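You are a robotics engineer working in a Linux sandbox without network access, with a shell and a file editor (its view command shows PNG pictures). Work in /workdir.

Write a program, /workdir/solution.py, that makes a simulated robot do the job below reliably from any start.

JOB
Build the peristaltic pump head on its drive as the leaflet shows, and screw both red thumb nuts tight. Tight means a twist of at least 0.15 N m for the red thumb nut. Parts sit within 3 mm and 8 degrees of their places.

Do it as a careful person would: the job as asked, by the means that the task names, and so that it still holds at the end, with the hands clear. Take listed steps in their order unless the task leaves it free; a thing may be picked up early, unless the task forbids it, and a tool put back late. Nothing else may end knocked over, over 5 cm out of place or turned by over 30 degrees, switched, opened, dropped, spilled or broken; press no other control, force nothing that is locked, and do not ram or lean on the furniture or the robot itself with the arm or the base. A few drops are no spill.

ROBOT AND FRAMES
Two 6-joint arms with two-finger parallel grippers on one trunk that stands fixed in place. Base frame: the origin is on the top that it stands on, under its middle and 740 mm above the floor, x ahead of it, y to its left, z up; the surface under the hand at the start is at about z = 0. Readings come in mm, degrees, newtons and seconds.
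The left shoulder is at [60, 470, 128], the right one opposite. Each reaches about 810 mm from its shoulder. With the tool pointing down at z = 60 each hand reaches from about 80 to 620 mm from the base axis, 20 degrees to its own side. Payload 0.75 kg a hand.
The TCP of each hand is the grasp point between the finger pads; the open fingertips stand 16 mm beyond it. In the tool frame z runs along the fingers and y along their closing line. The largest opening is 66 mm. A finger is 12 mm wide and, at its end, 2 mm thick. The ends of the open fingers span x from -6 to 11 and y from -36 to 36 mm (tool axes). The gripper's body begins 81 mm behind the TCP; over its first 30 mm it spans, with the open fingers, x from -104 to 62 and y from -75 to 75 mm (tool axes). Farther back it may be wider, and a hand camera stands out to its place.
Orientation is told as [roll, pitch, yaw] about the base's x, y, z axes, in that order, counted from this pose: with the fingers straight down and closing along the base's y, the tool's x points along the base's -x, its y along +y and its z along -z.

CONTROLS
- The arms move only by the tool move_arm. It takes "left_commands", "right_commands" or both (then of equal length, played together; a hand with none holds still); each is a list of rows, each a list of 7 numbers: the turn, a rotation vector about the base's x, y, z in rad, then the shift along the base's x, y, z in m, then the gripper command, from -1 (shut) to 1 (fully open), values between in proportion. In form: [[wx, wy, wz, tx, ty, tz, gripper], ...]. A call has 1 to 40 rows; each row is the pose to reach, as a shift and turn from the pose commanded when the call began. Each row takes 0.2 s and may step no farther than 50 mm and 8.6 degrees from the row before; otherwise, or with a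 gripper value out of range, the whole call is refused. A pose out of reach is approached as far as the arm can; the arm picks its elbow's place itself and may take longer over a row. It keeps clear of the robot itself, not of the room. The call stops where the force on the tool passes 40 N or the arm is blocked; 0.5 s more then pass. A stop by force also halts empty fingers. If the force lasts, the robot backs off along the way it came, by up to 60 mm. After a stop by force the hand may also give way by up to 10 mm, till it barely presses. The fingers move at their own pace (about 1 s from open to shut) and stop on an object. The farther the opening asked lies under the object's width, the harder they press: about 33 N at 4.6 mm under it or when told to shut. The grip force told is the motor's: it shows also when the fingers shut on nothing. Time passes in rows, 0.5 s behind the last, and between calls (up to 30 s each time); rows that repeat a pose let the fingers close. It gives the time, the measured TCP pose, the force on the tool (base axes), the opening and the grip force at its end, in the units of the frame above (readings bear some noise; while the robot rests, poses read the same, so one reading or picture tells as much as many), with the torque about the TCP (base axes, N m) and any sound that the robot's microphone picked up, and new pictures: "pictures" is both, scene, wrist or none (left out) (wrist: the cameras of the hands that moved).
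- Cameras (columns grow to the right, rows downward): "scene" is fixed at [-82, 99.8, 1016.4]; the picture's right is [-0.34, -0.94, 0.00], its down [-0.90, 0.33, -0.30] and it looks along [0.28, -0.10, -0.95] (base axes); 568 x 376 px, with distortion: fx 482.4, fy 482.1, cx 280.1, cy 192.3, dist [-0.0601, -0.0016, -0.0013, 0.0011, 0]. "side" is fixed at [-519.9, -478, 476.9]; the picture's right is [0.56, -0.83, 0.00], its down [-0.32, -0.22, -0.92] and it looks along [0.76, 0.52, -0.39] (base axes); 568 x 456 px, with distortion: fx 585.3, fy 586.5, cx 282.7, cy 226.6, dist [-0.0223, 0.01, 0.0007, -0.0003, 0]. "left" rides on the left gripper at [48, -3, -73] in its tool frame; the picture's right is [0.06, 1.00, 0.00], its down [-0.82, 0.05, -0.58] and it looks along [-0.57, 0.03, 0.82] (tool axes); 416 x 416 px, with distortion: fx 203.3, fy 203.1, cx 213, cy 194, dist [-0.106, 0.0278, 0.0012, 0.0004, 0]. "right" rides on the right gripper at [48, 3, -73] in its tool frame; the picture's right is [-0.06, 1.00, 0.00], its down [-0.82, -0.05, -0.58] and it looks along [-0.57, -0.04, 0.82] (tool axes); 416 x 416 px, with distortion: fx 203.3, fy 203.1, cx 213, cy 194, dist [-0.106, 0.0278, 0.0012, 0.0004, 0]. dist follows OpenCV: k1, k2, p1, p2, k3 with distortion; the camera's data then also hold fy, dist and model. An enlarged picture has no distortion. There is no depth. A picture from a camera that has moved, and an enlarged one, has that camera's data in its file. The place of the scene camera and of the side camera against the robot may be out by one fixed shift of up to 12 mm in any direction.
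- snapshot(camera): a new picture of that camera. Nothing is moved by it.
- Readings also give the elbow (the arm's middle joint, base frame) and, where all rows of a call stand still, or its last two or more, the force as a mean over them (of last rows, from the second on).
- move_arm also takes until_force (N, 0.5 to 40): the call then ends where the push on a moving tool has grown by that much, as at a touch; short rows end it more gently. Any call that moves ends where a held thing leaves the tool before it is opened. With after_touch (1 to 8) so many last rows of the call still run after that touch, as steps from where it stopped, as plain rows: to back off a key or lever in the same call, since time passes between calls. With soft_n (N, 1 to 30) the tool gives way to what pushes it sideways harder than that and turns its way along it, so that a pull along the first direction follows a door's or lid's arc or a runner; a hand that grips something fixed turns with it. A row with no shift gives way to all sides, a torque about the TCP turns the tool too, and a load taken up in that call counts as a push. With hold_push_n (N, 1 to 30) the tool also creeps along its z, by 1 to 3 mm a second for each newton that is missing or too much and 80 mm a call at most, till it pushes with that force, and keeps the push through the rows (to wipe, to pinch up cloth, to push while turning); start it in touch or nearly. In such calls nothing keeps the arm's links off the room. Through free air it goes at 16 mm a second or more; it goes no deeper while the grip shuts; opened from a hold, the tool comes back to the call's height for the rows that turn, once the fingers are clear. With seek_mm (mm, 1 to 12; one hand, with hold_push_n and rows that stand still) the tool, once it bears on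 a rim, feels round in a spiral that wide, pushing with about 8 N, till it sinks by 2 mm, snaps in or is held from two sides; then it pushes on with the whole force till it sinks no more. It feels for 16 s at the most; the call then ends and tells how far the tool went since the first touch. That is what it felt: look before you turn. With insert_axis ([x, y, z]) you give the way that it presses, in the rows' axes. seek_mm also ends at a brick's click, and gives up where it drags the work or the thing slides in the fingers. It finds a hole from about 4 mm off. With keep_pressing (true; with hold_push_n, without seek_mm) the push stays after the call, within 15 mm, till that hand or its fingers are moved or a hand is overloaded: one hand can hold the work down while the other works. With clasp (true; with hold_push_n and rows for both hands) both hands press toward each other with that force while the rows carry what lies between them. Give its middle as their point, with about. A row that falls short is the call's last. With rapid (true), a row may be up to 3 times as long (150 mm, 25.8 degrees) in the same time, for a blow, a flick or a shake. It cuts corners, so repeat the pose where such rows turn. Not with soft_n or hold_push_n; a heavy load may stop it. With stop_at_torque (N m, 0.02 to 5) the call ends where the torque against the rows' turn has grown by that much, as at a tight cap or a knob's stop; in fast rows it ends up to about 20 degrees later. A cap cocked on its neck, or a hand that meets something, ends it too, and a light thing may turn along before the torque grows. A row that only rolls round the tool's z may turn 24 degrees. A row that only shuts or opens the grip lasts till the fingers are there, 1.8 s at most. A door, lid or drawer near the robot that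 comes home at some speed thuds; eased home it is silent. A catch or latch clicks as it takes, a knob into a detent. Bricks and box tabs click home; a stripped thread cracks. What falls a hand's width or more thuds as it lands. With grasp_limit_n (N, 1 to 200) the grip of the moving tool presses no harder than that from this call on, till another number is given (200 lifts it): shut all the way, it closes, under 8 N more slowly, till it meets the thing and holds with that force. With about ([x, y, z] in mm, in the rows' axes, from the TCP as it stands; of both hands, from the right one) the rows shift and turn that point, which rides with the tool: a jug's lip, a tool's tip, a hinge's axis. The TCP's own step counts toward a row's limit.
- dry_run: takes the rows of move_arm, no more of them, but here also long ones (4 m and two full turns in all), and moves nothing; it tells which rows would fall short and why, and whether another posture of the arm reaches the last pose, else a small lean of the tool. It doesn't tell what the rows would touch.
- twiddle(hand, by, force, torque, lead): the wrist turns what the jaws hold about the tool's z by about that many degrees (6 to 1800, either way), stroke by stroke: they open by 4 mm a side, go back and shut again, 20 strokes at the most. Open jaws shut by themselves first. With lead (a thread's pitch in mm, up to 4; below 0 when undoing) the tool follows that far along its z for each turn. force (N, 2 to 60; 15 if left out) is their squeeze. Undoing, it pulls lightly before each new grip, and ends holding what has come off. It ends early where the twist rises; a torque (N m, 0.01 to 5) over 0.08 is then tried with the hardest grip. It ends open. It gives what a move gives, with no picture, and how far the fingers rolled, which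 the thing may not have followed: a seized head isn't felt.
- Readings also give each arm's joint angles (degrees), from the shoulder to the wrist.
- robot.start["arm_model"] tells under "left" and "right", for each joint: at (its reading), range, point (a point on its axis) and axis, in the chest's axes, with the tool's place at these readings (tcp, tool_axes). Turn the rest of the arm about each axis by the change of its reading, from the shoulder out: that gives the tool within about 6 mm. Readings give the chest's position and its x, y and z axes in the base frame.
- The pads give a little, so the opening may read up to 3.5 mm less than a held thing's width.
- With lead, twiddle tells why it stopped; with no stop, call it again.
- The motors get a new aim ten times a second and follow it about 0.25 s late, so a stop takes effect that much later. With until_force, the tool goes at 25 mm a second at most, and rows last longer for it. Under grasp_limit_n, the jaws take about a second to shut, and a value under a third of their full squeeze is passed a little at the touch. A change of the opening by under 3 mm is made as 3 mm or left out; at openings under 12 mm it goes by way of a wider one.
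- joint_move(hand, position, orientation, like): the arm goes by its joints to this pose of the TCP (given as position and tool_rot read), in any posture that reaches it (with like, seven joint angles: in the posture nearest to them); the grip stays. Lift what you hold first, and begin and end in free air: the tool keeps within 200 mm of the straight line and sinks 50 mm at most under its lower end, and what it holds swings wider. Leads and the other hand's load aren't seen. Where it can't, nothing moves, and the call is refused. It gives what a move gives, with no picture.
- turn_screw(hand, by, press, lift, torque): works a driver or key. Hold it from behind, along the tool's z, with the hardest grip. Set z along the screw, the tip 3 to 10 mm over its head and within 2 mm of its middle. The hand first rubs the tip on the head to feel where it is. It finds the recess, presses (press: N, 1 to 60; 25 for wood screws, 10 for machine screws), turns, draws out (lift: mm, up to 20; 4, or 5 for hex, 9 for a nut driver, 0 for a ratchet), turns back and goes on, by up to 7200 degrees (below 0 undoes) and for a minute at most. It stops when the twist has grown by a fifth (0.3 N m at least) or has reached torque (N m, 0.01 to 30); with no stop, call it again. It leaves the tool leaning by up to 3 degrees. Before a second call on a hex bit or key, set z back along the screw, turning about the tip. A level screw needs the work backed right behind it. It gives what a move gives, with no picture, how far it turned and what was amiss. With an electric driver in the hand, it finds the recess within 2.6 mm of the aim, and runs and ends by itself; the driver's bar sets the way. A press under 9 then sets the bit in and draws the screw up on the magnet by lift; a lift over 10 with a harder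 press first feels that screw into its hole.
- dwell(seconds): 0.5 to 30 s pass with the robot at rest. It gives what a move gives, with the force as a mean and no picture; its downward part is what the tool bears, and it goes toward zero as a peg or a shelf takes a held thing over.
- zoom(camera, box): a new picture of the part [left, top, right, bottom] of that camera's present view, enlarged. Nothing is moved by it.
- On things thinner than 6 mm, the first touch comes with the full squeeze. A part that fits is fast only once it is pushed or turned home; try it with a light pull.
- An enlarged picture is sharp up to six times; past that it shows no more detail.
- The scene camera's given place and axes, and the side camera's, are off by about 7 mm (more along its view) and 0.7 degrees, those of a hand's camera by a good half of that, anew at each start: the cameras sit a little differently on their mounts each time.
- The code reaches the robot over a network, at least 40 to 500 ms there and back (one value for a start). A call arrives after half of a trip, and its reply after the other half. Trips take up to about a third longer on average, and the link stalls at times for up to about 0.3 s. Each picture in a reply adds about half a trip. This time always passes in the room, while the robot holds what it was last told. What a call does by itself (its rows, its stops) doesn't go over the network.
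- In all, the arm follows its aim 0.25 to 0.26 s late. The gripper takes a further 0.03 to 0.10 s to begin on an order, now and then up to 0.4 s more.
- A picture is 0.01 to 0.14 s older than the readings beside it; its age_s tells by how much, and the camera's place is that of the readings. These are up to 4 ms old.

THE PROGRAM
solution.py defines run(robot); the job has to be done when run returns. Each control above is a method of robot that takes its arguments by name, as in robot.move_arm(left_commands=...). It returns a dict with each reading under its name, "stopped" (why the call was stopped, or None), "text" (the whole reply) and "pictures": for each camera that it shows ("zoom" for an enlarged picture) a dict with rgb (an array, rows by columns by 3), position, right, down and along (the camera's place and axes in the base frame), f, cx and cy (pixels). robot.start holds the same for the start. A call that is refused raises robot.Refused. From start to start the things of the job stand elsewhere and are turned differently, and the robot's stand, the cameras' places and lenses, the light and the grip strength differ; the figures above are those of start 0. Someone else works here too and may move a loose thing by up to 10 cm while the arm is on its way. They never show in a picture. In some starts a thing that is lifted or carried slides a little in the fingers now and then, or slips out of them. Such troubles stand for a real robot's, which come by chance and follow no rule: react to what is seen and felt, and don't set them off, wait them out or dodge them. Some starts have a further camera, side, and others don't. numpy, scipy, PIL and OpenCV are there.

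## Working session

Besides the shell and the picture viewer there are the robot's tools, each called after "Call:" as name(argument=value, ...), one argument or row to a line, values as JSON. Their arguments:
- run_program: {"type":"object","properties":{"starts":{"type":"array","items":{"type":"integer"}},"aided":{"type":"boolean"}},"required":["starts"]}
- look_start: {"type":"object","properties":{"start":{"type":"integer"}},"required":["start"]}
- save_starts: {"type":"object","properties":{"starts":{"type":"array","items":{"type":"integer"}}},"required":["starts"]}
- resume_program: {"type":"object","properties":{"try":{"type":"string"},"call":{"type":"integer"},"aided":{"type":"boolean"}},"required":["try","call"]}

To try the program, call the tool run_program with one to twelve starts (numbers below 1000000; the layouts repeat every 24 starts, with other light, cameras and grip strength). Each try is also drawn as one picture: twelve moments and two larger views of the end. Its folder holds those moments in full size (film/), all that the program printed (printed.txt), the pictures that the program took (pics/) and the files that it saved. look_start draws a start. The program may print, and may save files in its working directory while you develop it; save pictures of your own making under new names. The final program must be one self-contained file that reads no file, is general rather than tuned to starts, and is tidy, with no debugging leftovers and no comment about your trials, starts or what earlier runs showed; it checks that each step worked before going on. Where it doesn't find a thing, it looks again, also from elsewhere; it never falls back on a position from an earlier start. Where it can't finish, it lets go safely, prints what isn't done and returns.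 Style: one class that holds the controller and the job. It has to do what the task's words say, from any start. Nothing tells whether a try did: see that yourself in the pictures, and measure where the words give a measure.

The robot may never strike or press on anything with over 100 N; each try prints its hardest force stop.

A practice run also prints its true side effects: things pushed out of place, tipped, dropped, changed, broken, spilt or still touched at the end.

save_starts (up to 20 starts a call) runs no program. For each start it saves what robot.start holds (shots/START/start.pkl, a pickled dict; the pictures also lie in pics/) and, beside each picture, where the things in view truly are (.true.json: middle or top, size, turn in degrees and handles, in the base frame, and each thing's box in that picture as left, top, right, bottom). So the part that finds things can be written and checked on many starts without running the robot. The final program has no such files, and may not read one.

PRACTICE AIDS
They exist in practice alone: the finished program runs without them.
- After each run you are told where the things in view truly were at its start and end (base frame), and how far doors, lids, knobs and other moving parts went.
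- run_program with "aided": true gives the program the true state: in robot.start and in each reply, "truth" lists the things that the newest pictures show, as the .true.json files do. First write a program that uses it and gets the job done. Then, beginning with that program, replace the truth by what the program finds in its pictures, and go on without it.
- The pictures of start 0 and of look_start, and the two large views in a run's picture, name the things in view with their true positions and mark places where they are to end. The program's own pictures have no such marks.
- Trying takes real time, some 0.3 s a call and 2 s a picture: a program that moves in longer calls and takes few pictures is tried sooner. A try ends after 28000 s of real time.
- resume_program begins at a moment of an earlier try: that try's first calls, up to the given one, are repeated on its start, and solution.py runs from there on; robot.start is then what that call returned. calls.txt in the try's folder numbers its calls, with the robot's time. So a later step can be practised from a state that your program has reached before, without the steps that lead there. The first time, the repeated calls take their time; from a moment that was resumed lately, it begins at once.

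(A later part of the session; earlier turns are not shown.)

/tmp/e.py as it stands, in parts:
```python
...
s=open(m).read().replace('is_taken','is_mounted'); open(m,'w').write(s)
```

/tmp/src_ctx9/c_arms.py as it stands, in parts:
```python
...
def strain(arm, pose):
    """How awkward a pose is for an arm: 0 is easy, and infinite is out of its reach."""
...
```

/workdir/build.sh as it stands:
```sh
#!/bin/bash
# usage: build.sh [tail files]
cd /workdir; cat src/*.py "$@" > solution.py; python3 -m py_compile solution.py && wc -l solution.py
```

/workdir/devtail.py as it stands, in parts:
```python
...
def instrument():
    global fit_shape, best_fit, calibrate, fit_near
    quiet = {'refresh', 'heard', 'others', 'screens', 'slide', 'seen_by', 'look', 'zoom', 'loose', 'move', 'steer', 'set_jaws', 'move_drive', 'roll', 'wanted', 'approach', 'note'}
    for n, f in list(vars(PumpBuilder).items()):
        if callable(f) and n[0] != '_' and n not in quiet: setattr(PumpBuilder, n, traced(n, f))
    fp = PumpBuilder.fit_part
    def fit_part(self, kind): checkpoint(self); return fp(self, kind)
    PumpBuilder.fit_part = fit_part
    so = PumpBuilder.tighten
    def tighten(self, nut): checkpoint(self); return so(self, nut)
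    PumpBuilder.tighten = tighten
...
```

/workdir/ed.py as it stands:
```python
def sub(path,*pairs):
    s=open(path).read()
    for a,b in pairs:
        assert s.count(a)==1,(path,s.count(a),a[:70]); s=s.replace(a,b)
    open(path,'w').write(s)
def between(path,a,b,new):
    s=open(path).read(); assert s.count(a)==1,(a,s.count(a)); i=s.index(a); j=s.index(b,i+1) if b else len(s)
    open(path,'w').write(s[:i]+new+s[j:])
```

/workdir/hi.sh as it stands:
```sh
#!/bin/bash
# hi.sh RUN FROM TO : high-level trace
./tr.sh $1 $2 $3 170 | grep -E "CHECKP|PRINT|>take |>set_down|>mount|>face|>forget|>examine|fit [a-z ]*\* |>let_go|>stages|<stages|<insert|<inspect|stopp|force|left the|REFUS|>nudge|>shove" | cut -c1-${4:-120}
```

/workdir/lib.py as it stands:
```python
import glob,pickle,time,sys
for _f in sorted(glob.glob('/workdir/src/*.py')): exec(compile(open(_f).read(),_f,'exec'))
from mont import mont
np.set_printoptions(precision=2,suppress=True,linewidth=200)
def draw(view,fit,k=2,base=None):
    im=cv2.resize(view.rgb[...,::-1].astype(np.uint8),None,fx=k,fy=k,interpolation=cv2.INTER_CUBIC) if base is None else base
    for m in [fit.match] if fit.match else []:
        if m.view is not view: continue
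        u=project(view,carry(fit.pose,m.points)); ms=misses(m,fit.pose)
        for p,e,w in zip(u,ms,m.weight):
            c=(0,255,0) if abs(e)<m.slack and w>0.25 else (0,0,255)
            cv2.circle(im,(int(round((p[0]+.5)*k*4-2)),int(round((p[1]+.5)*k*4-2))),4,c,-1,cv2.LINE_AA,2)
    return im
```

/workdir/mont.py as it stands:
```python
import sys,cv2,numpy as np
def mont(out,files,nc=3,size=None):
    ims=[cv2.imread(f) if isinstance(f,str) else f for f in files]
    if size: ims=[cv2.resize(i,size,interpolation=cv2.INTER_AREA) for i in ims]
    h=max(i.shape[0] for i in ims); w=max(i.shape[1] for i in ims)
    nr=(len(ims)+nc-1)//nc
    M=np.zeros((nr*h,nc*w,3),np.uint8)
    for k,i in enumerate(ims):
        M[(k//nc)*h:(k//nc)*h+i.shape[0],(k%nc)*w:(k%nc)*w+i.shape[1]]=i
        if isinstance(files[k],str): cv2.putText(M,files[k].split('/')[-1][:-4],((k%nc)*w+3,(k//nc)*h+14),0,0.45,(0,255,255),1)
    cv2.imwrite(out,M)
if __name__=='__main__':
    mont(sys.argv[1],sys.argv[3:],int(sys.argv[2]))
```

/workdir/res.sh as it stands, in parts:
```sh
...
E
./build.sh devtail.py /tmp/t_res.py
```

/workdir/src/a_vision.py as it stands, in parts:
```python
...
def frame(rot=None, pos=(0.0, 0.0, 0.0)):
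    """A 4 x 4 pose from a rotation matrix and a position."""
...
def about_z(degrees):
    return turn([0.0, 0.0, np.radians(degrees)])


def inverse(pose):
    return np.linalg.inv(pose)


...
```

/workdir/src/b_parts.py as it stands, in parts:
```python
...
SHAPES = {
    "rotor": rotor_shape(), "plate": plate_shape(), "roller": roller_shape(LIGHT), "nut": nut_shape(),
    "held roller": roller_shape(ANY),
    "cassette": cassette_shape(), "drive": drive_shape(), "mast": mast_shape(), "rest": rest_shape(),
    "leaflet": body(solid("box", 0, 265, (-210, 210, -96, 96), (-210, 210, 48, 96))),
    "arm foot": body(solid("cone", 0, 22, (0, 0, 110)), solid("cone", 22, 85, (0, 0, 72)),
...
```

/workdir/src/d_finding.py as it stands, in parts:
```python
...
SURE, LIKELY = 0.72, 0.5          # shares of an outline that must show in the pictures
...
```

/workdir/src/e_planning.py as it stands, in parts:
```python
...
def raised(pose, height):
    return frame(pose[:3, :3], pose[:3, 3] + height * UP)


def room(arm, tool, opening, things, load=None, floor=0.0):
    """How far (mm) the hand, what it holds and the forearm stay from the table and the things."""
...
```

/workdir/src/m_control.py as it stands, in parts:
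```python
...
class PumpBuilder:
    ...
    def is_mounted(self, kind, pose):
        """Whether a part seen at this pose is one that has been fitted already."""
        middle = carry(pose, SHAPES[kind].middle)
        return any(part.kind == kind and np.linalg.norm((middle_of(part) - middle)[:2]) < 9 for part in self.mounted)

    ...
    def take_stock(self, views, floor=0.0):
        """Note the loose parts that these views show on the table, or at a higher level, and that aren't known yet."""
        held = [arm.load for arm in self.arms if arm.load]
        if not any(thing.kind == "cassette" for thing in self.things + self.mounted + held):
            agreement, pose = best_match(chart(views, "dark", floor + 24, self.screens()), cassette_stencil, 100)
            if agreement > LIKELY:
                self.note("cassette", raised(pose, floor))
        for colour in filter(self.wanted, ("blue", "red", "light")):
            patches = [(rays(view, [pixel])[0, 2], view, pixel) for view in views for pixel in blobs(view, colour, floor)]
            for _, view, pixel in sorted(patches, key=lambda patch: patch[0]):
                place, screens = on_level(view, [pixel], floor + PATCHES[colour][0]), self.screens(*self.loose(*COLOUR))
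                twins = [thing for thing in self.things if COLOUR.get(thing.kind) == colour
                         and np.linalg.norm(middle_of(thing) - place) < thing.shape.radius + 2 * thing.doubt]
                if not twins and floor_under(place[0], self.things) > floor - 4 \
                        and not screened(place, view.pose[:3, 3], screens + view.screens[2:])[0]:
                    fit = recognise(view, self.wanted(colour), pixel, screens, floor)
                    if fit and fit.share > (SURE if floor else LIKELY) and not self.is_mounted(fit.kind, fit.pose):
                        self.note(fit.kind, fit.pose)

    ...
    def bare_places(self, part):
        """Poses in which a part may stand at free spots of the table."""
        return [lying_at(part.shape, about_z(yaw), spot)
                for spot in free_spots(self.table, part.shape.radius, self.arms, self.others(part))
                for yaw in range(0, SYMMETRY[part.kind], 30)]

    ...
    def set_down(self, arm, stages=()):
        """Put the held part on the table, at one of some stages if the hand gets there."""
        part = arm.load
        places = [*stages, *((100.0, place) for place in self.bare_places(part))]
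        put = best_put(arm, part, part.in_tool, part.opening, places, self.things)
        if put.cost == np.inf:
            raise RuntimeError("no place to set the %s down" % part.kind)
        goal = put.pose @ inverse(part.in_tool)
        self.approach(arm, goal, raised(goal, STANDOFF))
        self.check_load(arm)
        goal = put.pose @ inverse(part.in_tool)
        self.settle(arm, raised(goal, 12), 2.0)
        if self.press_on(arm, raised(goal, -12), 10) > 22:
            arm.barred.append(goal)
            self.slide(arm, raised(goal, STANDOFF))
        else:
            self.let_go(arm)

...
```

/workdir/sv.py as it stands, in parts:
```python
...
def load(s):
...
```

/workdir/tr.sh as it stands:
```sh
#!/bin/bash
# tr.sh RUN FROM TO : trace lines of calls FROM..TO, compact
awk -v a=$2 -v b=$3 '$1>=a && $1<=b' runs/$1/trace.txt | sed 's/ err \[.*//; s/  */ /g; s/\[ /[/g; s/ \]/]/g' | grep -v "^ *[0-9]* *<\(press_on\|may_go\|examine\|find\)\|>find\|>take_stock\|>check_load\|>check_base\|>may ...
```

```bash
cd /workdir && echo "== 270"; ./hi.sh 039_start270 140 210 | tail -22 | cut -c1-110; echo "== 274"; ./hi.sh 039_start274 150 400 | grep -v "fit roller\* 0.[0-4]" | tail -30| cut -c1-110; echo "== 277";  ./hi.sh 039_start277 380 460 | tail -22| cut -c1-110
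```

```text
== 270
205 >mount L rotor[271.8 102.2 69.4] [[0. 21. 6.] [-21. 0. 6.]]
205 >stages roller[240.2 1. -3.6] [[0.0 [270.8 81.2 75.5]] [0.0 [292.7 101.3 75.5]]]
205 <stages [14]
205 >set_down L [14]
205 PRINT no place to set the roller down
205 >mount L rotor[271.8 102.2 69.4] [[0. 21. 6.] [-21. 0. 6.]]
205 >stages roller[240.2 1. -3.6] [[0.0 [270.8 81.2 75.5]] [0.0 [292.7 101.3 75.5]]]
205 <stages [14]
205 >set_down L [14]
205 PRINT no place to set the roller down
205 >mount L rotor[271.8 102.2 69.4] [[0. 21. 6.] [-21. 0. 6.]]
205 >stages roller[240.2 1. -3.6] [[0.0 [270.8 81.2 75.5]] [0.0 [292.7 101.3 75.5]]]
205 <stages [14]
205 >set_down L [14]
205 PRINT no place to set the roller down
205 PRINT Gave up: the roller doesn't go on. Not done: roller, roller, plate, cassette, nut, nut.
205 >set_down L
205 PRINT no place to set the roller down
205 >set_down L
205 PRINT no place to set the roller down
205 >set_down L
205 PRINT no place to set the roller down
== 274
390 fit roller* 0.56/22 at [147.1 -183.1 12.5] yaw -1.1 tilt 89.4 d [-6. 1.8 -1.1 -8.1 29.2 28.1]
390 fit roller* 0.63/17 at [210.3 -243.7 15.] yaw -1.6 tilt 92.3 d [-5.9 -20.1 1.4 -161.7 46.7 44.3]
390 fit roller* 0.51/38 at [165.2 -21. 72.7] yaw 19.9 tilt 90.5 d [15.5 -12.2 -0.9 -99.3 -84.1 -58.2]
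390 fit roller* 0.62/13 at [407.9 -58.7 83.1] yaw 3.7 tilt 88.5 d [8.8 -3.3 0.3 -30.5 -54.2 -50.1]
390 fit roller* 0.81/95 at [195.7 21.2 77.3] yaw 0.0 tilt 0.9 d [0.6 -4.5 -14.7 -0.9 -0.1 0.]
390 fit roller* 0.75/79 at [234.5 11.9 79.7] yaw -0.0 tilt 0.3 d [1.4 -4.1 -12.3 -0.3 0.1 -0.]
390 >face [177.1 -177.8 9.8] 170
393 fit roller* 0.51/52 at [154.9 -206.2 14.1] yaw -0.9 tilt 92.1 d [13.9 -6.8 0.4 -68.9 -70.4 -71.5]
393 fit roller* 0.53/54 at [155.3 -133.1 14.] yaw -1.5 tilt 91.4 d [12.7 -9. 0.4 -69.7 -69.6 -71.4]
393 fit roller* 0.59/60 at [198. -142. 11.4] yaw 0.4 tilt 76.1 d [-11.6 -18.8 -2.2 -76.3 58.8 59.3]
393 fit roller* 0.60/61 at [155.8 -109.2 13.9] yaw -4.1 tilt 93.5 d [12.8 -10.5 0.3 -70.7 -69.9 -74.8]
393 fit roller* 0.63/64 at [198. -119. 11.9] yaw 1.7 tilt 75.3 d [-9.8 -15. -1.7 -76.5 57.4 59.6]
393 >face [229.7 10.1 60.2] 250
396 fit roller* 0.62/63 at [200.6 -99.6 14.] yaw -1.0 tilt 87.6 d [-12.2 -9.9 0.4 -69.7 68. 66.8]
396 fit roller* 0.54/53 at [199.5 -129. 15.4] yaw -10.2 tilt 97.0 d [-11.5 -7.3 1.8 -58.8 78.7 67.2]
396 fit roller* 0.67/20 at [227.1 -199.7 14.6] yaw 3.4 tilt 92.4 d [12.9 -10.5 1. -65.7 -72.6 -68.6]
396 fit roller* 0.64/49 at [211.4 -28.9 71.1] yaw 14.2 tilt 93.4 d [3.5 1. -2.5 -0.9 -30.4 -16.4]
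396 fit roller* 0.85/93 at [195.4 20.9 80.1] yaw 0.2 tilt 1.1 d [1.4 -4. -11.9 -1. -0.4 0.2]
396 fit roller* 0.79/78 at [234.4 10.8 81.3] yaw 0.0 tilt 0.7 d [0.9 -3.8 -10.7 -0.7 0.1 0.]
396 >face [177.1 -177.8 9.8] 250
399 fit roller* 0.56/57 at [143.8 -242.1 14.1] yaw -1.0 tilt 103.7 d [4.1 6. 0.5 13.7 -0.1 -1.]
399 fit roller* 0.59/61 at [195.1 -243.1 12.4] yaw 0.4 tilt 97.3 d [3.4 4.3 -1.3 7.3 0.1 0.4]
399 fit roller* 0.54/56 at [154.4 -210. 13.4] yaw -1.2 tilt 90.8 d [13.7 -7.4 -0.2 -70.4 -69.4 -70.9]
399 fit roller* 0.66/66 at [196.6 -254.1 15.] yaw -0.0 tilt 83.9 d [-11.8 -8.7 1.4 -72.1 64.7 64.7]
399 fit roller* 0.59/60 at [197.9 -243.4 13.] yaw -0.3 tilt 77.1 d [-14.2 -11.6 -0.6 -74.4 59.8 59.4]
399 fit roller* 0.50/52 at [197.8 -200.3 13.4] yaw 1.5 tilt 78.1 d [-14.5 -10.4 -0.2 -75.6 59.6 61.5]
399 fit roller* 0.51/53 at [155. -133.4 13.9] yaw -1.3 tilt 92.7 d [12.7 -10.1 0.3 -69. -70.7 -72.2]
399 fit roller* 0.65/66 at [197.7 -134.6 13.8] yaw 1.9 tilt 81.5 d [-12. -14.1 0.2 -74.9 62.1 64.5]
399 fit roller* 0.60/61 at [155.5 -107.1 13.3] yaw -4.3 tilt 95.3 d [14.5 -13.4 -0.3 -69.7 -71.2 -76.2]
399 PRINT Gave up: no roller is to be seen that a hand can take. Not done: roller, plate, cassette, nut, nut.
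== 277
387 CHECKPOINT 387
387 >take nut[116.4 201. -1.7] .
388 >examine L nut[116.4 201. -1.7]
389 fit nut* 0.92/144 at [116.7 199.8 -0.8] yaw 0.2 tilt 1.5 d [0.2 -1.2 1. 1.5 -0.5 0.2]
396 >mount L drive with cassette[269. 95.4 -0.9] [[0. 0. 102.9]]
397 PRINT DROP nut [242.5 112.6 135.5]
400 >let_go L 10.0
402 PRINT the nut has slipped out of the hand
402 >forget nut[242.7 112.2 135.6]
402 <inspect False
402 >face [242.8 112.1 0.] 240
448 >face [265.4 108.2 59.6] 170
450 fit nut* 0.70/90 at [205.1 134.5 60.3] yaw -0.1 tilt 0.6 d [0. -0.6 -5.7 -0.6 0.3 -0.1]
450 fit nut* 0.66/167 at [204.9 133.8 76.5] yaw -111.6 tilt 178.9 d [-0.2 -9. 0.6 90.6 -0.8 0.6]
450 fit nut* 0.89/102 at [251.6 156.4 93.9] yaw 0.1 tilt 0.2 d [1.5 -1.3 -9. 0.1 -0.2 0.1]
450 >face [92.2 -125.5 9.] 170
453 >face [265.4 108.2 59.6] 250
456 fit nut* 0.62/96 at [205.1 134.1 59.9] yaw -0.0 tilt 0.7 d [0.2 -0.8 -6.1 -0.7 -0.1 -0.]
456 fit nut* 0.69/174 at [204.8 133.7 76.6] yaw -125.4 tilt 177.9 d [0. -8.9 0.7 90.9 -1.7 1.2]
456 fit nut* 0.88/113 at [251.3 156.4 95.1] yaw 0.2 tilt 0.6 d [1.2 -1.2 -7.8 0.2 -0.5 0.2]
456 >face [92.2 -125.5 9.] 250
459 PRINT Gave up: no nut is to be seen that a hand can take. Not done: nut.
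```

```bash
cd /workdir && echo "== 280"; ./hi.sh 039_start280 190 560 | grep -v "fit roller\* 0.[0-4]" | head -70| cut -c1-100; echo == 226;  ./tr.sh 033_start226 1 90 | grep -B14 "PRINT" | cut -c1-130 | head -24
```

```text
== 280
190 fit roller* 0.82/103 at [124.6 -84.9 6.4] yaw 23.9 tilt 94.2 d [5. 2.4 -4. 0.5 -1.1 0.3]
191 >stages roller[124.6 -84.9 6.4] [[0.0 [207.5 37.9 74.4]] [0.0 [249.4 40.4 74.1]]]
191 <stages [98]
191 >take roller[124.6 -84.9 6.4] .
192 >examine R roller[124.6 -84.9 6.4]
193 fit roller* 0.78/98 at [124.5 -84.9 6.7] yaw 24.0 tilt 94.2 d [-0.1 -0. 0.3 -0. 0. 0.1]
202 >mount R rotor[228.4 39.2 68.3] [[0. 21. 6.] [0. -21. 6.]]
217 <insert True
217 >let_go R 45.0
220 <inspect True
220 CHECKPOINT 220
222 fit roller* 0.55/69 at [131.7 48.1 -1.8] yaw 0.0 tilt 0.7 d [-1.5 -4.7 -1.8 0.5 0.4 0.]
222 fit roller* 0.75/77 at [121.8 58.4 7.9] yaw -12.0 tilt 93.4 d [-11.4 -5.8 0.3 -59.8 77.1 63.2]
222 >face [131.1 56.6 7.4] 90
224 >examine L roller[121.8 58.4 7.9]
225 fit roller* 0.92/105 at [146.5 50.5 8.] yaw 10.1 tilt 93.3 d [6.1 -16.6 0.4 -157. -58.2 -43.4]
226 >stages roller[134.4 65. 7.] [[0.0 [248. 38.3 74.7]]]
226 <stages [98]
226 >stages roller[134.4 65. 7.] [[0.0 [248. 38.3 74.7]]]
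226 <stages [98]
235 fit nut* 0.68/115 at [14.2 219.4 -3.3] yaw 0.0 tilt 0.5 d [-0.5 1.7 -3.3 -0.5 -0.1 0.]
235 fit nut* 0.79/152 at [26. 213.7 8.7] yaw 0.8 tilt 75.7 d [10. -8.5 -1.2 -74.6 -59. -58.]
243 fit roller* 0.63/63 at [-71.1 -299.4 8.8] yaw 12.0 tilt 86.5 d [2.6 -15.1 1.2 -150.7 -57.1 -39.1
243 >face [-77.5 -292.4 9.4] 90
244 >examine R roller[-71.1 -299.4 8.8]
245 >forget roller[-71.1 -299.4 8.8]
245 >face [-77.5 -292.4 0.] 240
287 fit roller* 0.65/35 at [-187. -362.1 0.1] yaw -0.0 tilt 0.1 d [-1.5 0.5 0.1 -0.1 0. -0.]
287 fit roller* 0.87/46 at [-184.4 -373.2 8.2] yaw -2.1 tilt 89.0 d [2.8 -19.3 0.6 -161.6 -39.8 -42.
287 >face [-188.9 -364.8 8.3] 90
288 >examine R roller[-184.4 -373.2 8.2]
289 >forget roller[-184.4 -373.2 8.2]
289 >face [-188.9 -364.8 0.] 240
291 fit roller* 0.82/14 at [-452.8 -456.6 -2.5] yaw -0.0 tilt 0.0 d [4.8 -1.1 -2.5 0. 0. -0.]
291 fit roller* 1.00/23 at [-459.7 -468.4 7.6] yaw 6.7 tilt 89.2 d [0.3 -22.1 -0. -178.9 -10.6 -0.]
326 fit roller* 0.61/58 at [-69. -298.2 10.4] yaw -5.3 tilt 95.3 d [3.2 -13.1 2.8 -121.3 -67.3 -74.4
331 fit roller* 0.68/34 at [-187.6 -362.5 0.3] yaw 0.0 tilt 0.1 d [-2.1 -0.2 0.3 -0.1 0.1 0.]
331 fit roller* 0.77/43 at [-183.9 -373.2 8.3] yaw -3.0 tilt 90.1 d [3.3 -19.5 0.6 -162.9 -39.2 -43.
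331 >face [-188.2 -364.7 8.2] 90
332 >examine R roller[-183.9 -373.2 8.3]
333 >forget roller[-183.9 -373.2 8.3]
333 >face [-188.2 -364.7 0.] 240
335 fit roller* 0.81/13 at [-448.2 -456.1 -2.4] yaw -0.0 tilt 0.0 d [4.7 -1.6 -2.4 0. 0. -0.]
335 fit roller* 0.90/18 at [-461.2 -457.2 6.5] yaw 5.5 tilt 92.0 d [-14.7 -7.2 -1.4 -50.8 161.8 45.3
370 fit roller* 0.61/58 at [-67.9 -297.5 10.3] yaw -5.5 tilt 95.5 d [3.7 -13.3 2.6 -121.5 -67.3 -74.
375 fit roller* 0.60/35 at [-187.5 -362.7 0.] yaw -0.0 tilt 0.1 d [-1.5 0.7 0. -0.1 0.1 -0.]
375 fit roller* 0.83/52 at [-183.8 -373.2 7.9] yaw -3.3 tilt 90.5 d [4. -18.5 0.3 -163.3 -39. -44.]
375 >face [-188.1 -364.7 7.8] 90
376 >examine R roller[-183.8 -373.2 7.9]
377 >forget roller[-183.8 -373.2 7.9]
377 >face [-188.1 -364.7 0.] 240
419 fit roller* 0.60/36 at [-187.3 -362.9 -0.] yaw -0.0 tilt 0.1 d [-1.3 1.1 -0. -0.1 0.1 -0.]
419 fit roller* 0.87/61 at [-184.1 -373.6 8.] yaw -4.0 tilt 90.2 d [3.6 -18.3 0.4 -163.6 -37.9 -44.]
423 >face [227.8 24. 60.2] 170
426 fit roller* 0.54/56 at [221.7 -120.2 13.7] yaw 16.1 tilt 108.5 d [10.7 -13.5 0.1 -104.7 -94.5 -7
426 fit roller* 0.56/50 at [237.4 -135.1 13.7] yaw 0.0 tilt 98.6 d [-5.7 -2.7 0.1 -24.4 58.6 58.7]
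426 fit roller* 0.64/66 at [200.7 -189. 12.1] yaw 12.2 tilt 107.8 d [12.8 -12.5 -1.5 -105.9 -91.4 -7
426 fit roller* 0.72/18 at [186.9 -234. 15.2] yaw 5.0 tilt 96.6 d [9.3 -11.4 1.6 -62.6 -76.3 -70.6]
426 fit roller* 0.85/92 at [224.9 60.9 79.1] yaw 0.0 tilt 0.7 d [1.9 -3.1 -12.9 -0.4 -0.5 0.]
426 fit roller* 0.84/89 at [205.5 38.9 78.] yaw 0.1 tilt 0.5 d [1. -3.4 -14. -0.5 -0.2 0.1]
426 fit roller* 0.84/79 at [227. 21.3 80.3] yaw 0.0 tilt 0.9 d [1.9 -2.7 -11.7 0.7 -0.6 0.]
426 >face [228. -180. 9.] 170
429 fit roller* 0.65/66 at [221.5 -261.5 14.3] yaw 12.9 tilt 84.3 d [-11.5 -3.2 0.7 -41.8 47.7 62.6]
429 fit roller* 0.50/51 at [238.1 -211. 12.7] yaw 10.6 tilt 79.0 d [-14.1 -6.3 -0.9 -47.3 46.4 59.3]
429 fit roller* 0.51/52 at [218.2 -131.1 13.2] yaw -17.5 tilt 86.7 d [11.8 -12.3 -0.4 -85.3 -57.3 -7
429 >face [227.8 24. 60.2] 250
432 fit roller* 0.97/56 at [354.5 51.2 14.] yaw 2.1 tilt 113.6 d [11.4 -8. 0.4 -55.1 -87. -84.9]
432 fit roller* 0.55/56 at [227. -100.4 14.4] yaw 13.8 tilt 103.8 d [11.6 -15.9 0.8 -106.9 -89.3 -72
432 fit roller* 0.56/58 at [219.3 -123.9 15.9] yaw -18.3 tilt 106.6 d [11.5 -13.7 2.3 -71.8 -73.6 -9
432 fit roller* 0.55/52 at [241.6 -131.9 15.] yaw 0.3 tilt 87.3 d [-0.2 -0.4 1.4 -10.3 -28.6 -28.3]
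== 226
 30 fit plate* 0.38/112 at [257.9 -347.3 6.7] yaw -8.9 tilt 5.0 d [6.3 2.1 -5.3 1.4 -4.7 -8.9]
 30 fit rotor* 0.95/125 at [256.2 -347.2 15.3] yaw 177.6 tilt 159.3 d [12.3 -3.4 3.2 151.9 -18.2 25.2]
 30 fit plate* 0.55/150 at [259.7 -347.3 7.] yaw 3.9 tilt 24.7 d [15. 1.8 -14.8 -20.4 -25.1 -0.5]
 30 >review R [252.5 -346.9 24.5] rotor[258.3 -347.4 9.6]
 32 >settle R [240.7 -344.6 59.5] 1.0
 33 mv 3 went [7.3 -0.9 -20.2] off [0.3 0.7 1.2 -0. -0. -0.] F [-1.4 1.1 4.2] w 32.9 j30 M-0.12 
 33 >press_on R [249.3 -345.3 37.2] 14
 34 mv 7 went [9.2 -1.1 -23.2] off [0.8 0.3 0.3 0. 0. -0.] F [-0.8 0.8 4.] w 32.9 j32 M-0.07 14 
 34 >settle R [249.3 -345.3 37.2] 1.5
 35 mv 1 went [-0. -0.3 -0.3] off [-0. -0.3 -0.3 0.1 -0.1 -0.1] F [-1.1 1. 5.1] w 19.9 j32 M-0.09 
 36 >let_go R 10.0
 37 mv 1 went [-0. 0. -0.] off [-0. 0. -0. -0.1 -0.1 -0.] F [-0.6 0. 0.8] w 32.9 j26 M-0.03 
 38 mv 1 went [-0.6 -1.1 8.5] off [-0.6 -1.1 -1.5 -0.2 0.2 -0.1] F [1.2 0.8 -5.2] w 32.9 j25 M0.07 
 38 <let_go rotor[257.2 -348.2 39.]
 38 PRINT the rotor has slipped out of the hand
```

```bash
cd /workdir && ./tr.sh 039_start270 186 204 150 | grep -v ">settle\|>travel" | tail -32
```

```text
187 mv 6 went [36.7 209. 0.5] off [-0.1 -1. 0.2 -0.1 -0. 0.1] F [-2.4 -8.5 -6.3] w 65.5 j-13 M-0.02 
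188 >go_over L [130 280.0] 300 -90.0
188 >park R
189 mv 9 went [28.7 -289.4 -0.] off [-1.5 -0.4 0.1 -0.1 -0.1 0.2] F [3.5 2.5 3.8] w 65.5 j-4 M-0.04 
190 mv 7 went [-63.5 -85.2 1.3] off [3.5 -3.2 -0.5 0.3 0.1 0.1] F [-0.4 2.9 -3.2] w 66.0 j20 M0.02 
191 >go_over L [170 70.0] 300 -90.0
192 mv 6 went [38.7 -209.7 -3.6] off [2.2 -2.9 -4.1 0.4 0. -0.5] F [-1.6 9.3 -6.2] w 66.0 j16 M-0.01 
193 fit roller* 0.78/99 at [239.1 -0.8 -2.2] yaw 0.0 tilt 0.2 d [-0.8 1.2 -2.2 -0.1 0.2 0.]
193 >is_mounted roller [239.1 -0.8 -2.2]
193 <is_mounted False
193 fit roller* 0.43/55 at [262. 11.4 0.8] yaw -0.0 tilt 0.1 d [-1.2 3.1 0.8 0. -0. -0.]
193 fit roller* 0.99/101 at [271.3 13.7 6.4] yaw 12.8 tilt 91.5 d [7.6 -3.5 -1.2 -23.5 -57.2 -43.6]
193 >is_mounted roller [271.3 13.7 6.4]
193 <is_mounted False
193 >way_for roller[239.1 -0.8 -2.2] [[0.0 [270.8 81.2 75.5]] [0.0 [292.7 101.3 75.5]]]
193 <way_for .
193 >take roller[239.1 -0.8 -2.2] .
194 mv 22 went [52.5 -77.8 -235.7] off [-0.4 -1.8 -1.2 -0. -0.1 0.1] F [0.7 -1.2 2.6] w 28.1 j70 M0.05 
194 >examine L roller[239.1 -0.8 -2.2]
195 fit roller* 0.83/95 at [240.2 1. -3.6] yaw 0.1 tilt 1.1 d [1.1 1.7 -1.4 -0.8 -0.7 0.1]
195 >is_mounted roller [240.2 1. -3.6]
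195 <is_mounted False
195 >review L [240.1 1.1 5.9] roller[240.2 1. -3.6]
196 fit roller 1.00/101 at [271.9 16.6 7.] yaw 11.8 tilt 91.5 d [0.6 2.8 0.6 -0. 0. -1.]
198 mv 3 went [6.4 5.7 -19.7] off [0.9 -1.2 0.9 -0. 0.3 -0.1] F [2.1 -9.7 -0.4] w 28.1 j69 M0.02 
199 mv 1 went [0.3 1.1 -1.] off [1.1 -0.1 -0.1 -0. -0.1 0.] F [2.5 -9.5 -1.5] w 28.1 j69 M0.10 
200 mv 1 went [-1.3 1.1 -1.6] off [-0.2 1.1 -1.7 0.2 -0.1 0.1] F [3. -10.2 -1.] w 28.1 j69 M0.06 
201 mv 1 went [0. -0.4 0.4] off [-0.2 0.6 -1.2 0.2 -0.1 0.] F [0.3 -2. -3.7] w 28.1 j69 M0.04 
201 >press_on L [235.9 -1.1 16.5] 14
202 mv 6 went [5.7 1.8 -22.7] off [-0.1 -0.4 -0.8 0.4 -0. 0.4] F [-0.8 -4.7 12.] w 28.3 j68 M0.13 14 
203 mv 1 went [-1.3 1.7 -0.2] off [-1.3 1.7 -0.2 0.2 0.1 -0.3] F [-3.4 -1.5 14.1] w 14.8 j68 M0.11 
204 mv 4 went [2.5 -3. 31.1] off [1. -1.7 0.1 -0.2 0. -0.2] F [-0.1 -7. -2.2] w 14.8 j70 M0.07 
```

```bash
cd /workdir && export OMP_NUM_THREADS=1; ./tr.sh 039_start270 205 205 150 | head -8; cat > /tmp/v.py <<'EOF'
from lib import *
d=pickle.load(open('/workdir/runs/039_start270/state.pkl','rb'))
B=PumpBuilder.__new__(PumpBuilder); vars(B).update(d)
a=B.at_work; p=a.load
for t in B.things+B.mounted+[p]: t.shape=SHAPES[t.kind]
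print(p.in_tool,p.opening,len(a.barred))
for pl in B.bare_places(p)[:4]:
    out=[]
    for spin in range(0,360,60):
        pose=pl@frame(about_z(spin)); tool=pose@inverse(p.in_tool)
        out.append((round(strain(a,tool),1),round(room(a,tool,p.opening,B.things),1)))
    print(pl[:3,3],np.array(out).ravel())
EOF
python3 /tmp/v.py
```

```text
205 fit held roller 0.93/76 at [1.4 0.1 16.9] yaw 145.5 tilt 164.2 d [1.7 0.1 -3. -0.2 -0.6 -0.4]
205 >mount L rotor[271.8 102.2 69.4] [[0. 21. 6.] [-21. 0. 6.]]
205 >stages roller[240.2 1. -3.6] [[0.0 [270.8 81.2 75.5]] [0.0 [292.7 101.3 75.5]]]
205 >bare_places roller[240.2 1. -3.6]
205 <bare_places [14]
205 <stages [14]
205 >set_down L [14]
205 >bare_places roller[240.2 1. -3.6]
[[ 0.83  0.48  0.27  1.43]
 [ 0.5  -0.87 -0.01  0.15]
 [ 0.23  0.15 -0.96 16.91]
 [ 0.    0.    0.    1.  ]] 28.0 0
[148. -52.   0.] [  0.1  -0.5   inf  -0.5   1.4  -0.5   0.1  -0.5   inf  -0.5   0.3 -13.4]
[184. -40.   0.] [ 0.1 -0.5  6.1 -0.5  1.1 -0.5  0.1 -0.5  inf -0.5  0.4 -0.5]
[124.  56.   0.] [  0.1 -17.    0.   -0.5   0.1  -0.5   0.2 -11.1   inf  -0.5   0.2  -4.9]
[220. -40.   0.] [ 0.1 -0.5  inf -0.5  4.1 -0.5  0.1 -0.5  2.1 -3.6  0.5 -0.5]
```

```bash
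cd /workdir && export OMP_NUM_THREADS=1; cat > /tmp/v.py <<'EOF'
import re,glob,numpy as np
np.set_printoptions(precision=2,suppress=True,linewidth=200)
num=lambda s:np.array(s.split(),float)
D={}
for f in sorted(glob.glob('/workdir/runs/03[3569]_start*/trace.txt')):
    L=open(f).read().split('\n'); cur=None
    for i,l in enumerate(L):
        if '>take ' in l: cur=dict(kind=l.split('>take ')[1].split('[')[0])
        if cur is None: continue
        m=re.search(r'>review \w \[[^\]]*\] (\w+)\[([^\]]*)\]',l)
        if m: cur['z']=num(m.group(2))[2]
        m=re.search(r'fit (held roller|nut|rotor|plate|cassette) ([\d.]+)/\d+ at \[([^\]]*)\] yaw \S+ tilt (\S+) d \[([^\]]*)\]',l)
        if m and '>check_load' in L[i-1] and 'z' in cur:
            if float(m.group(4))>160 and abs(cur['z']-18*(cur['kind']=='plate'))<6: D.setdefault(cur['kind'],[]).append((cur['z']-18*(cur['kind']=='plate'),num(m.group(5))[2],num(m.group(3))[2]))
            cur=None
for k,v in D.items():
    v=np.array(v); print(k,len(v),'z mean %.1f sd %.1f min %.1f | dz mean %.1f sd %.1f'%(v[:,0].mean(),v[:,0].std(),v[:,0].min(),v[:,1].mean(),v[:,1].std()),'slope',np.polyfit(v[:,0],v[:,1],1),'in-tool z pct',np.percentile(v[:,2],[0,5,50,95,100]))
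EOF
python3 /tmp/v.py
```

```text
rotor 41 z mean -0.8 sd 0.8 min -3.1 | dz mean -0.3 sd 1.2 slope [ 0.25 -0.08] in-tool z pct [25.8 26.8 28.6 30.3 35.2]
roller 127 z mean -0.3 sd 0.9 min -3.6 | dz mean -0.3 sd 0.7 slope [ 0.28 -0.22] in-tool z pct [16.9  18.76 20.3  21.77 23.1 ]
plate 20 z mean -0.7 sd 0.8 min -2.3 | dz mean -0.6 sd 0.5 slope [ 0.04 -0.52] in-tool z pct [15.   15.47 16.4  17.38 18.9 ]
cassette 24 z mean 0.1 sd 0.5 min -1.2 | dz mean -0.6 sd 0.5 slope [ 0.22 -0.59] in-tool z pct [ 5.    8.52 22.1  36.46 38.9 ]
nut 55 z mean -0.9 sd 1.0 min -4.2 | dz mean -0.0 sd 0.6 slope [0.1  0.05] in-tool z pct [17.5  17.97 19.6  20.93 22.4 ]
```

```bash
cd /workdir && export OMP_NUM_THREADS=1; cat > /tmp/e.py <<'EOF'
from ed import *
m='src/m_control.py'
sub(m,("*((100.0, place) for place in self.bare_places(part))]","*((100.0, raised(place, 5.0)) for place in self.bare_places(part))]"),
('''                    if fit and fit.share > (SURE if floor else LIKELY) and not self.is_mounted(fit.kind, fit.pose):
''','''                    if fit and (fit.share > SURE or colour != "light" or not floor) and not self.is_mounted(fit.kind, fit.pose):
'''))
sub('devtail.py',("'approach', 'note'}","'approach', 'note', 'is_mounted', 'bare_places'}"))
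EOF
python3 /tmp/e.py; ./build.sh devtail.py
```

```text
2061 solution.py
```

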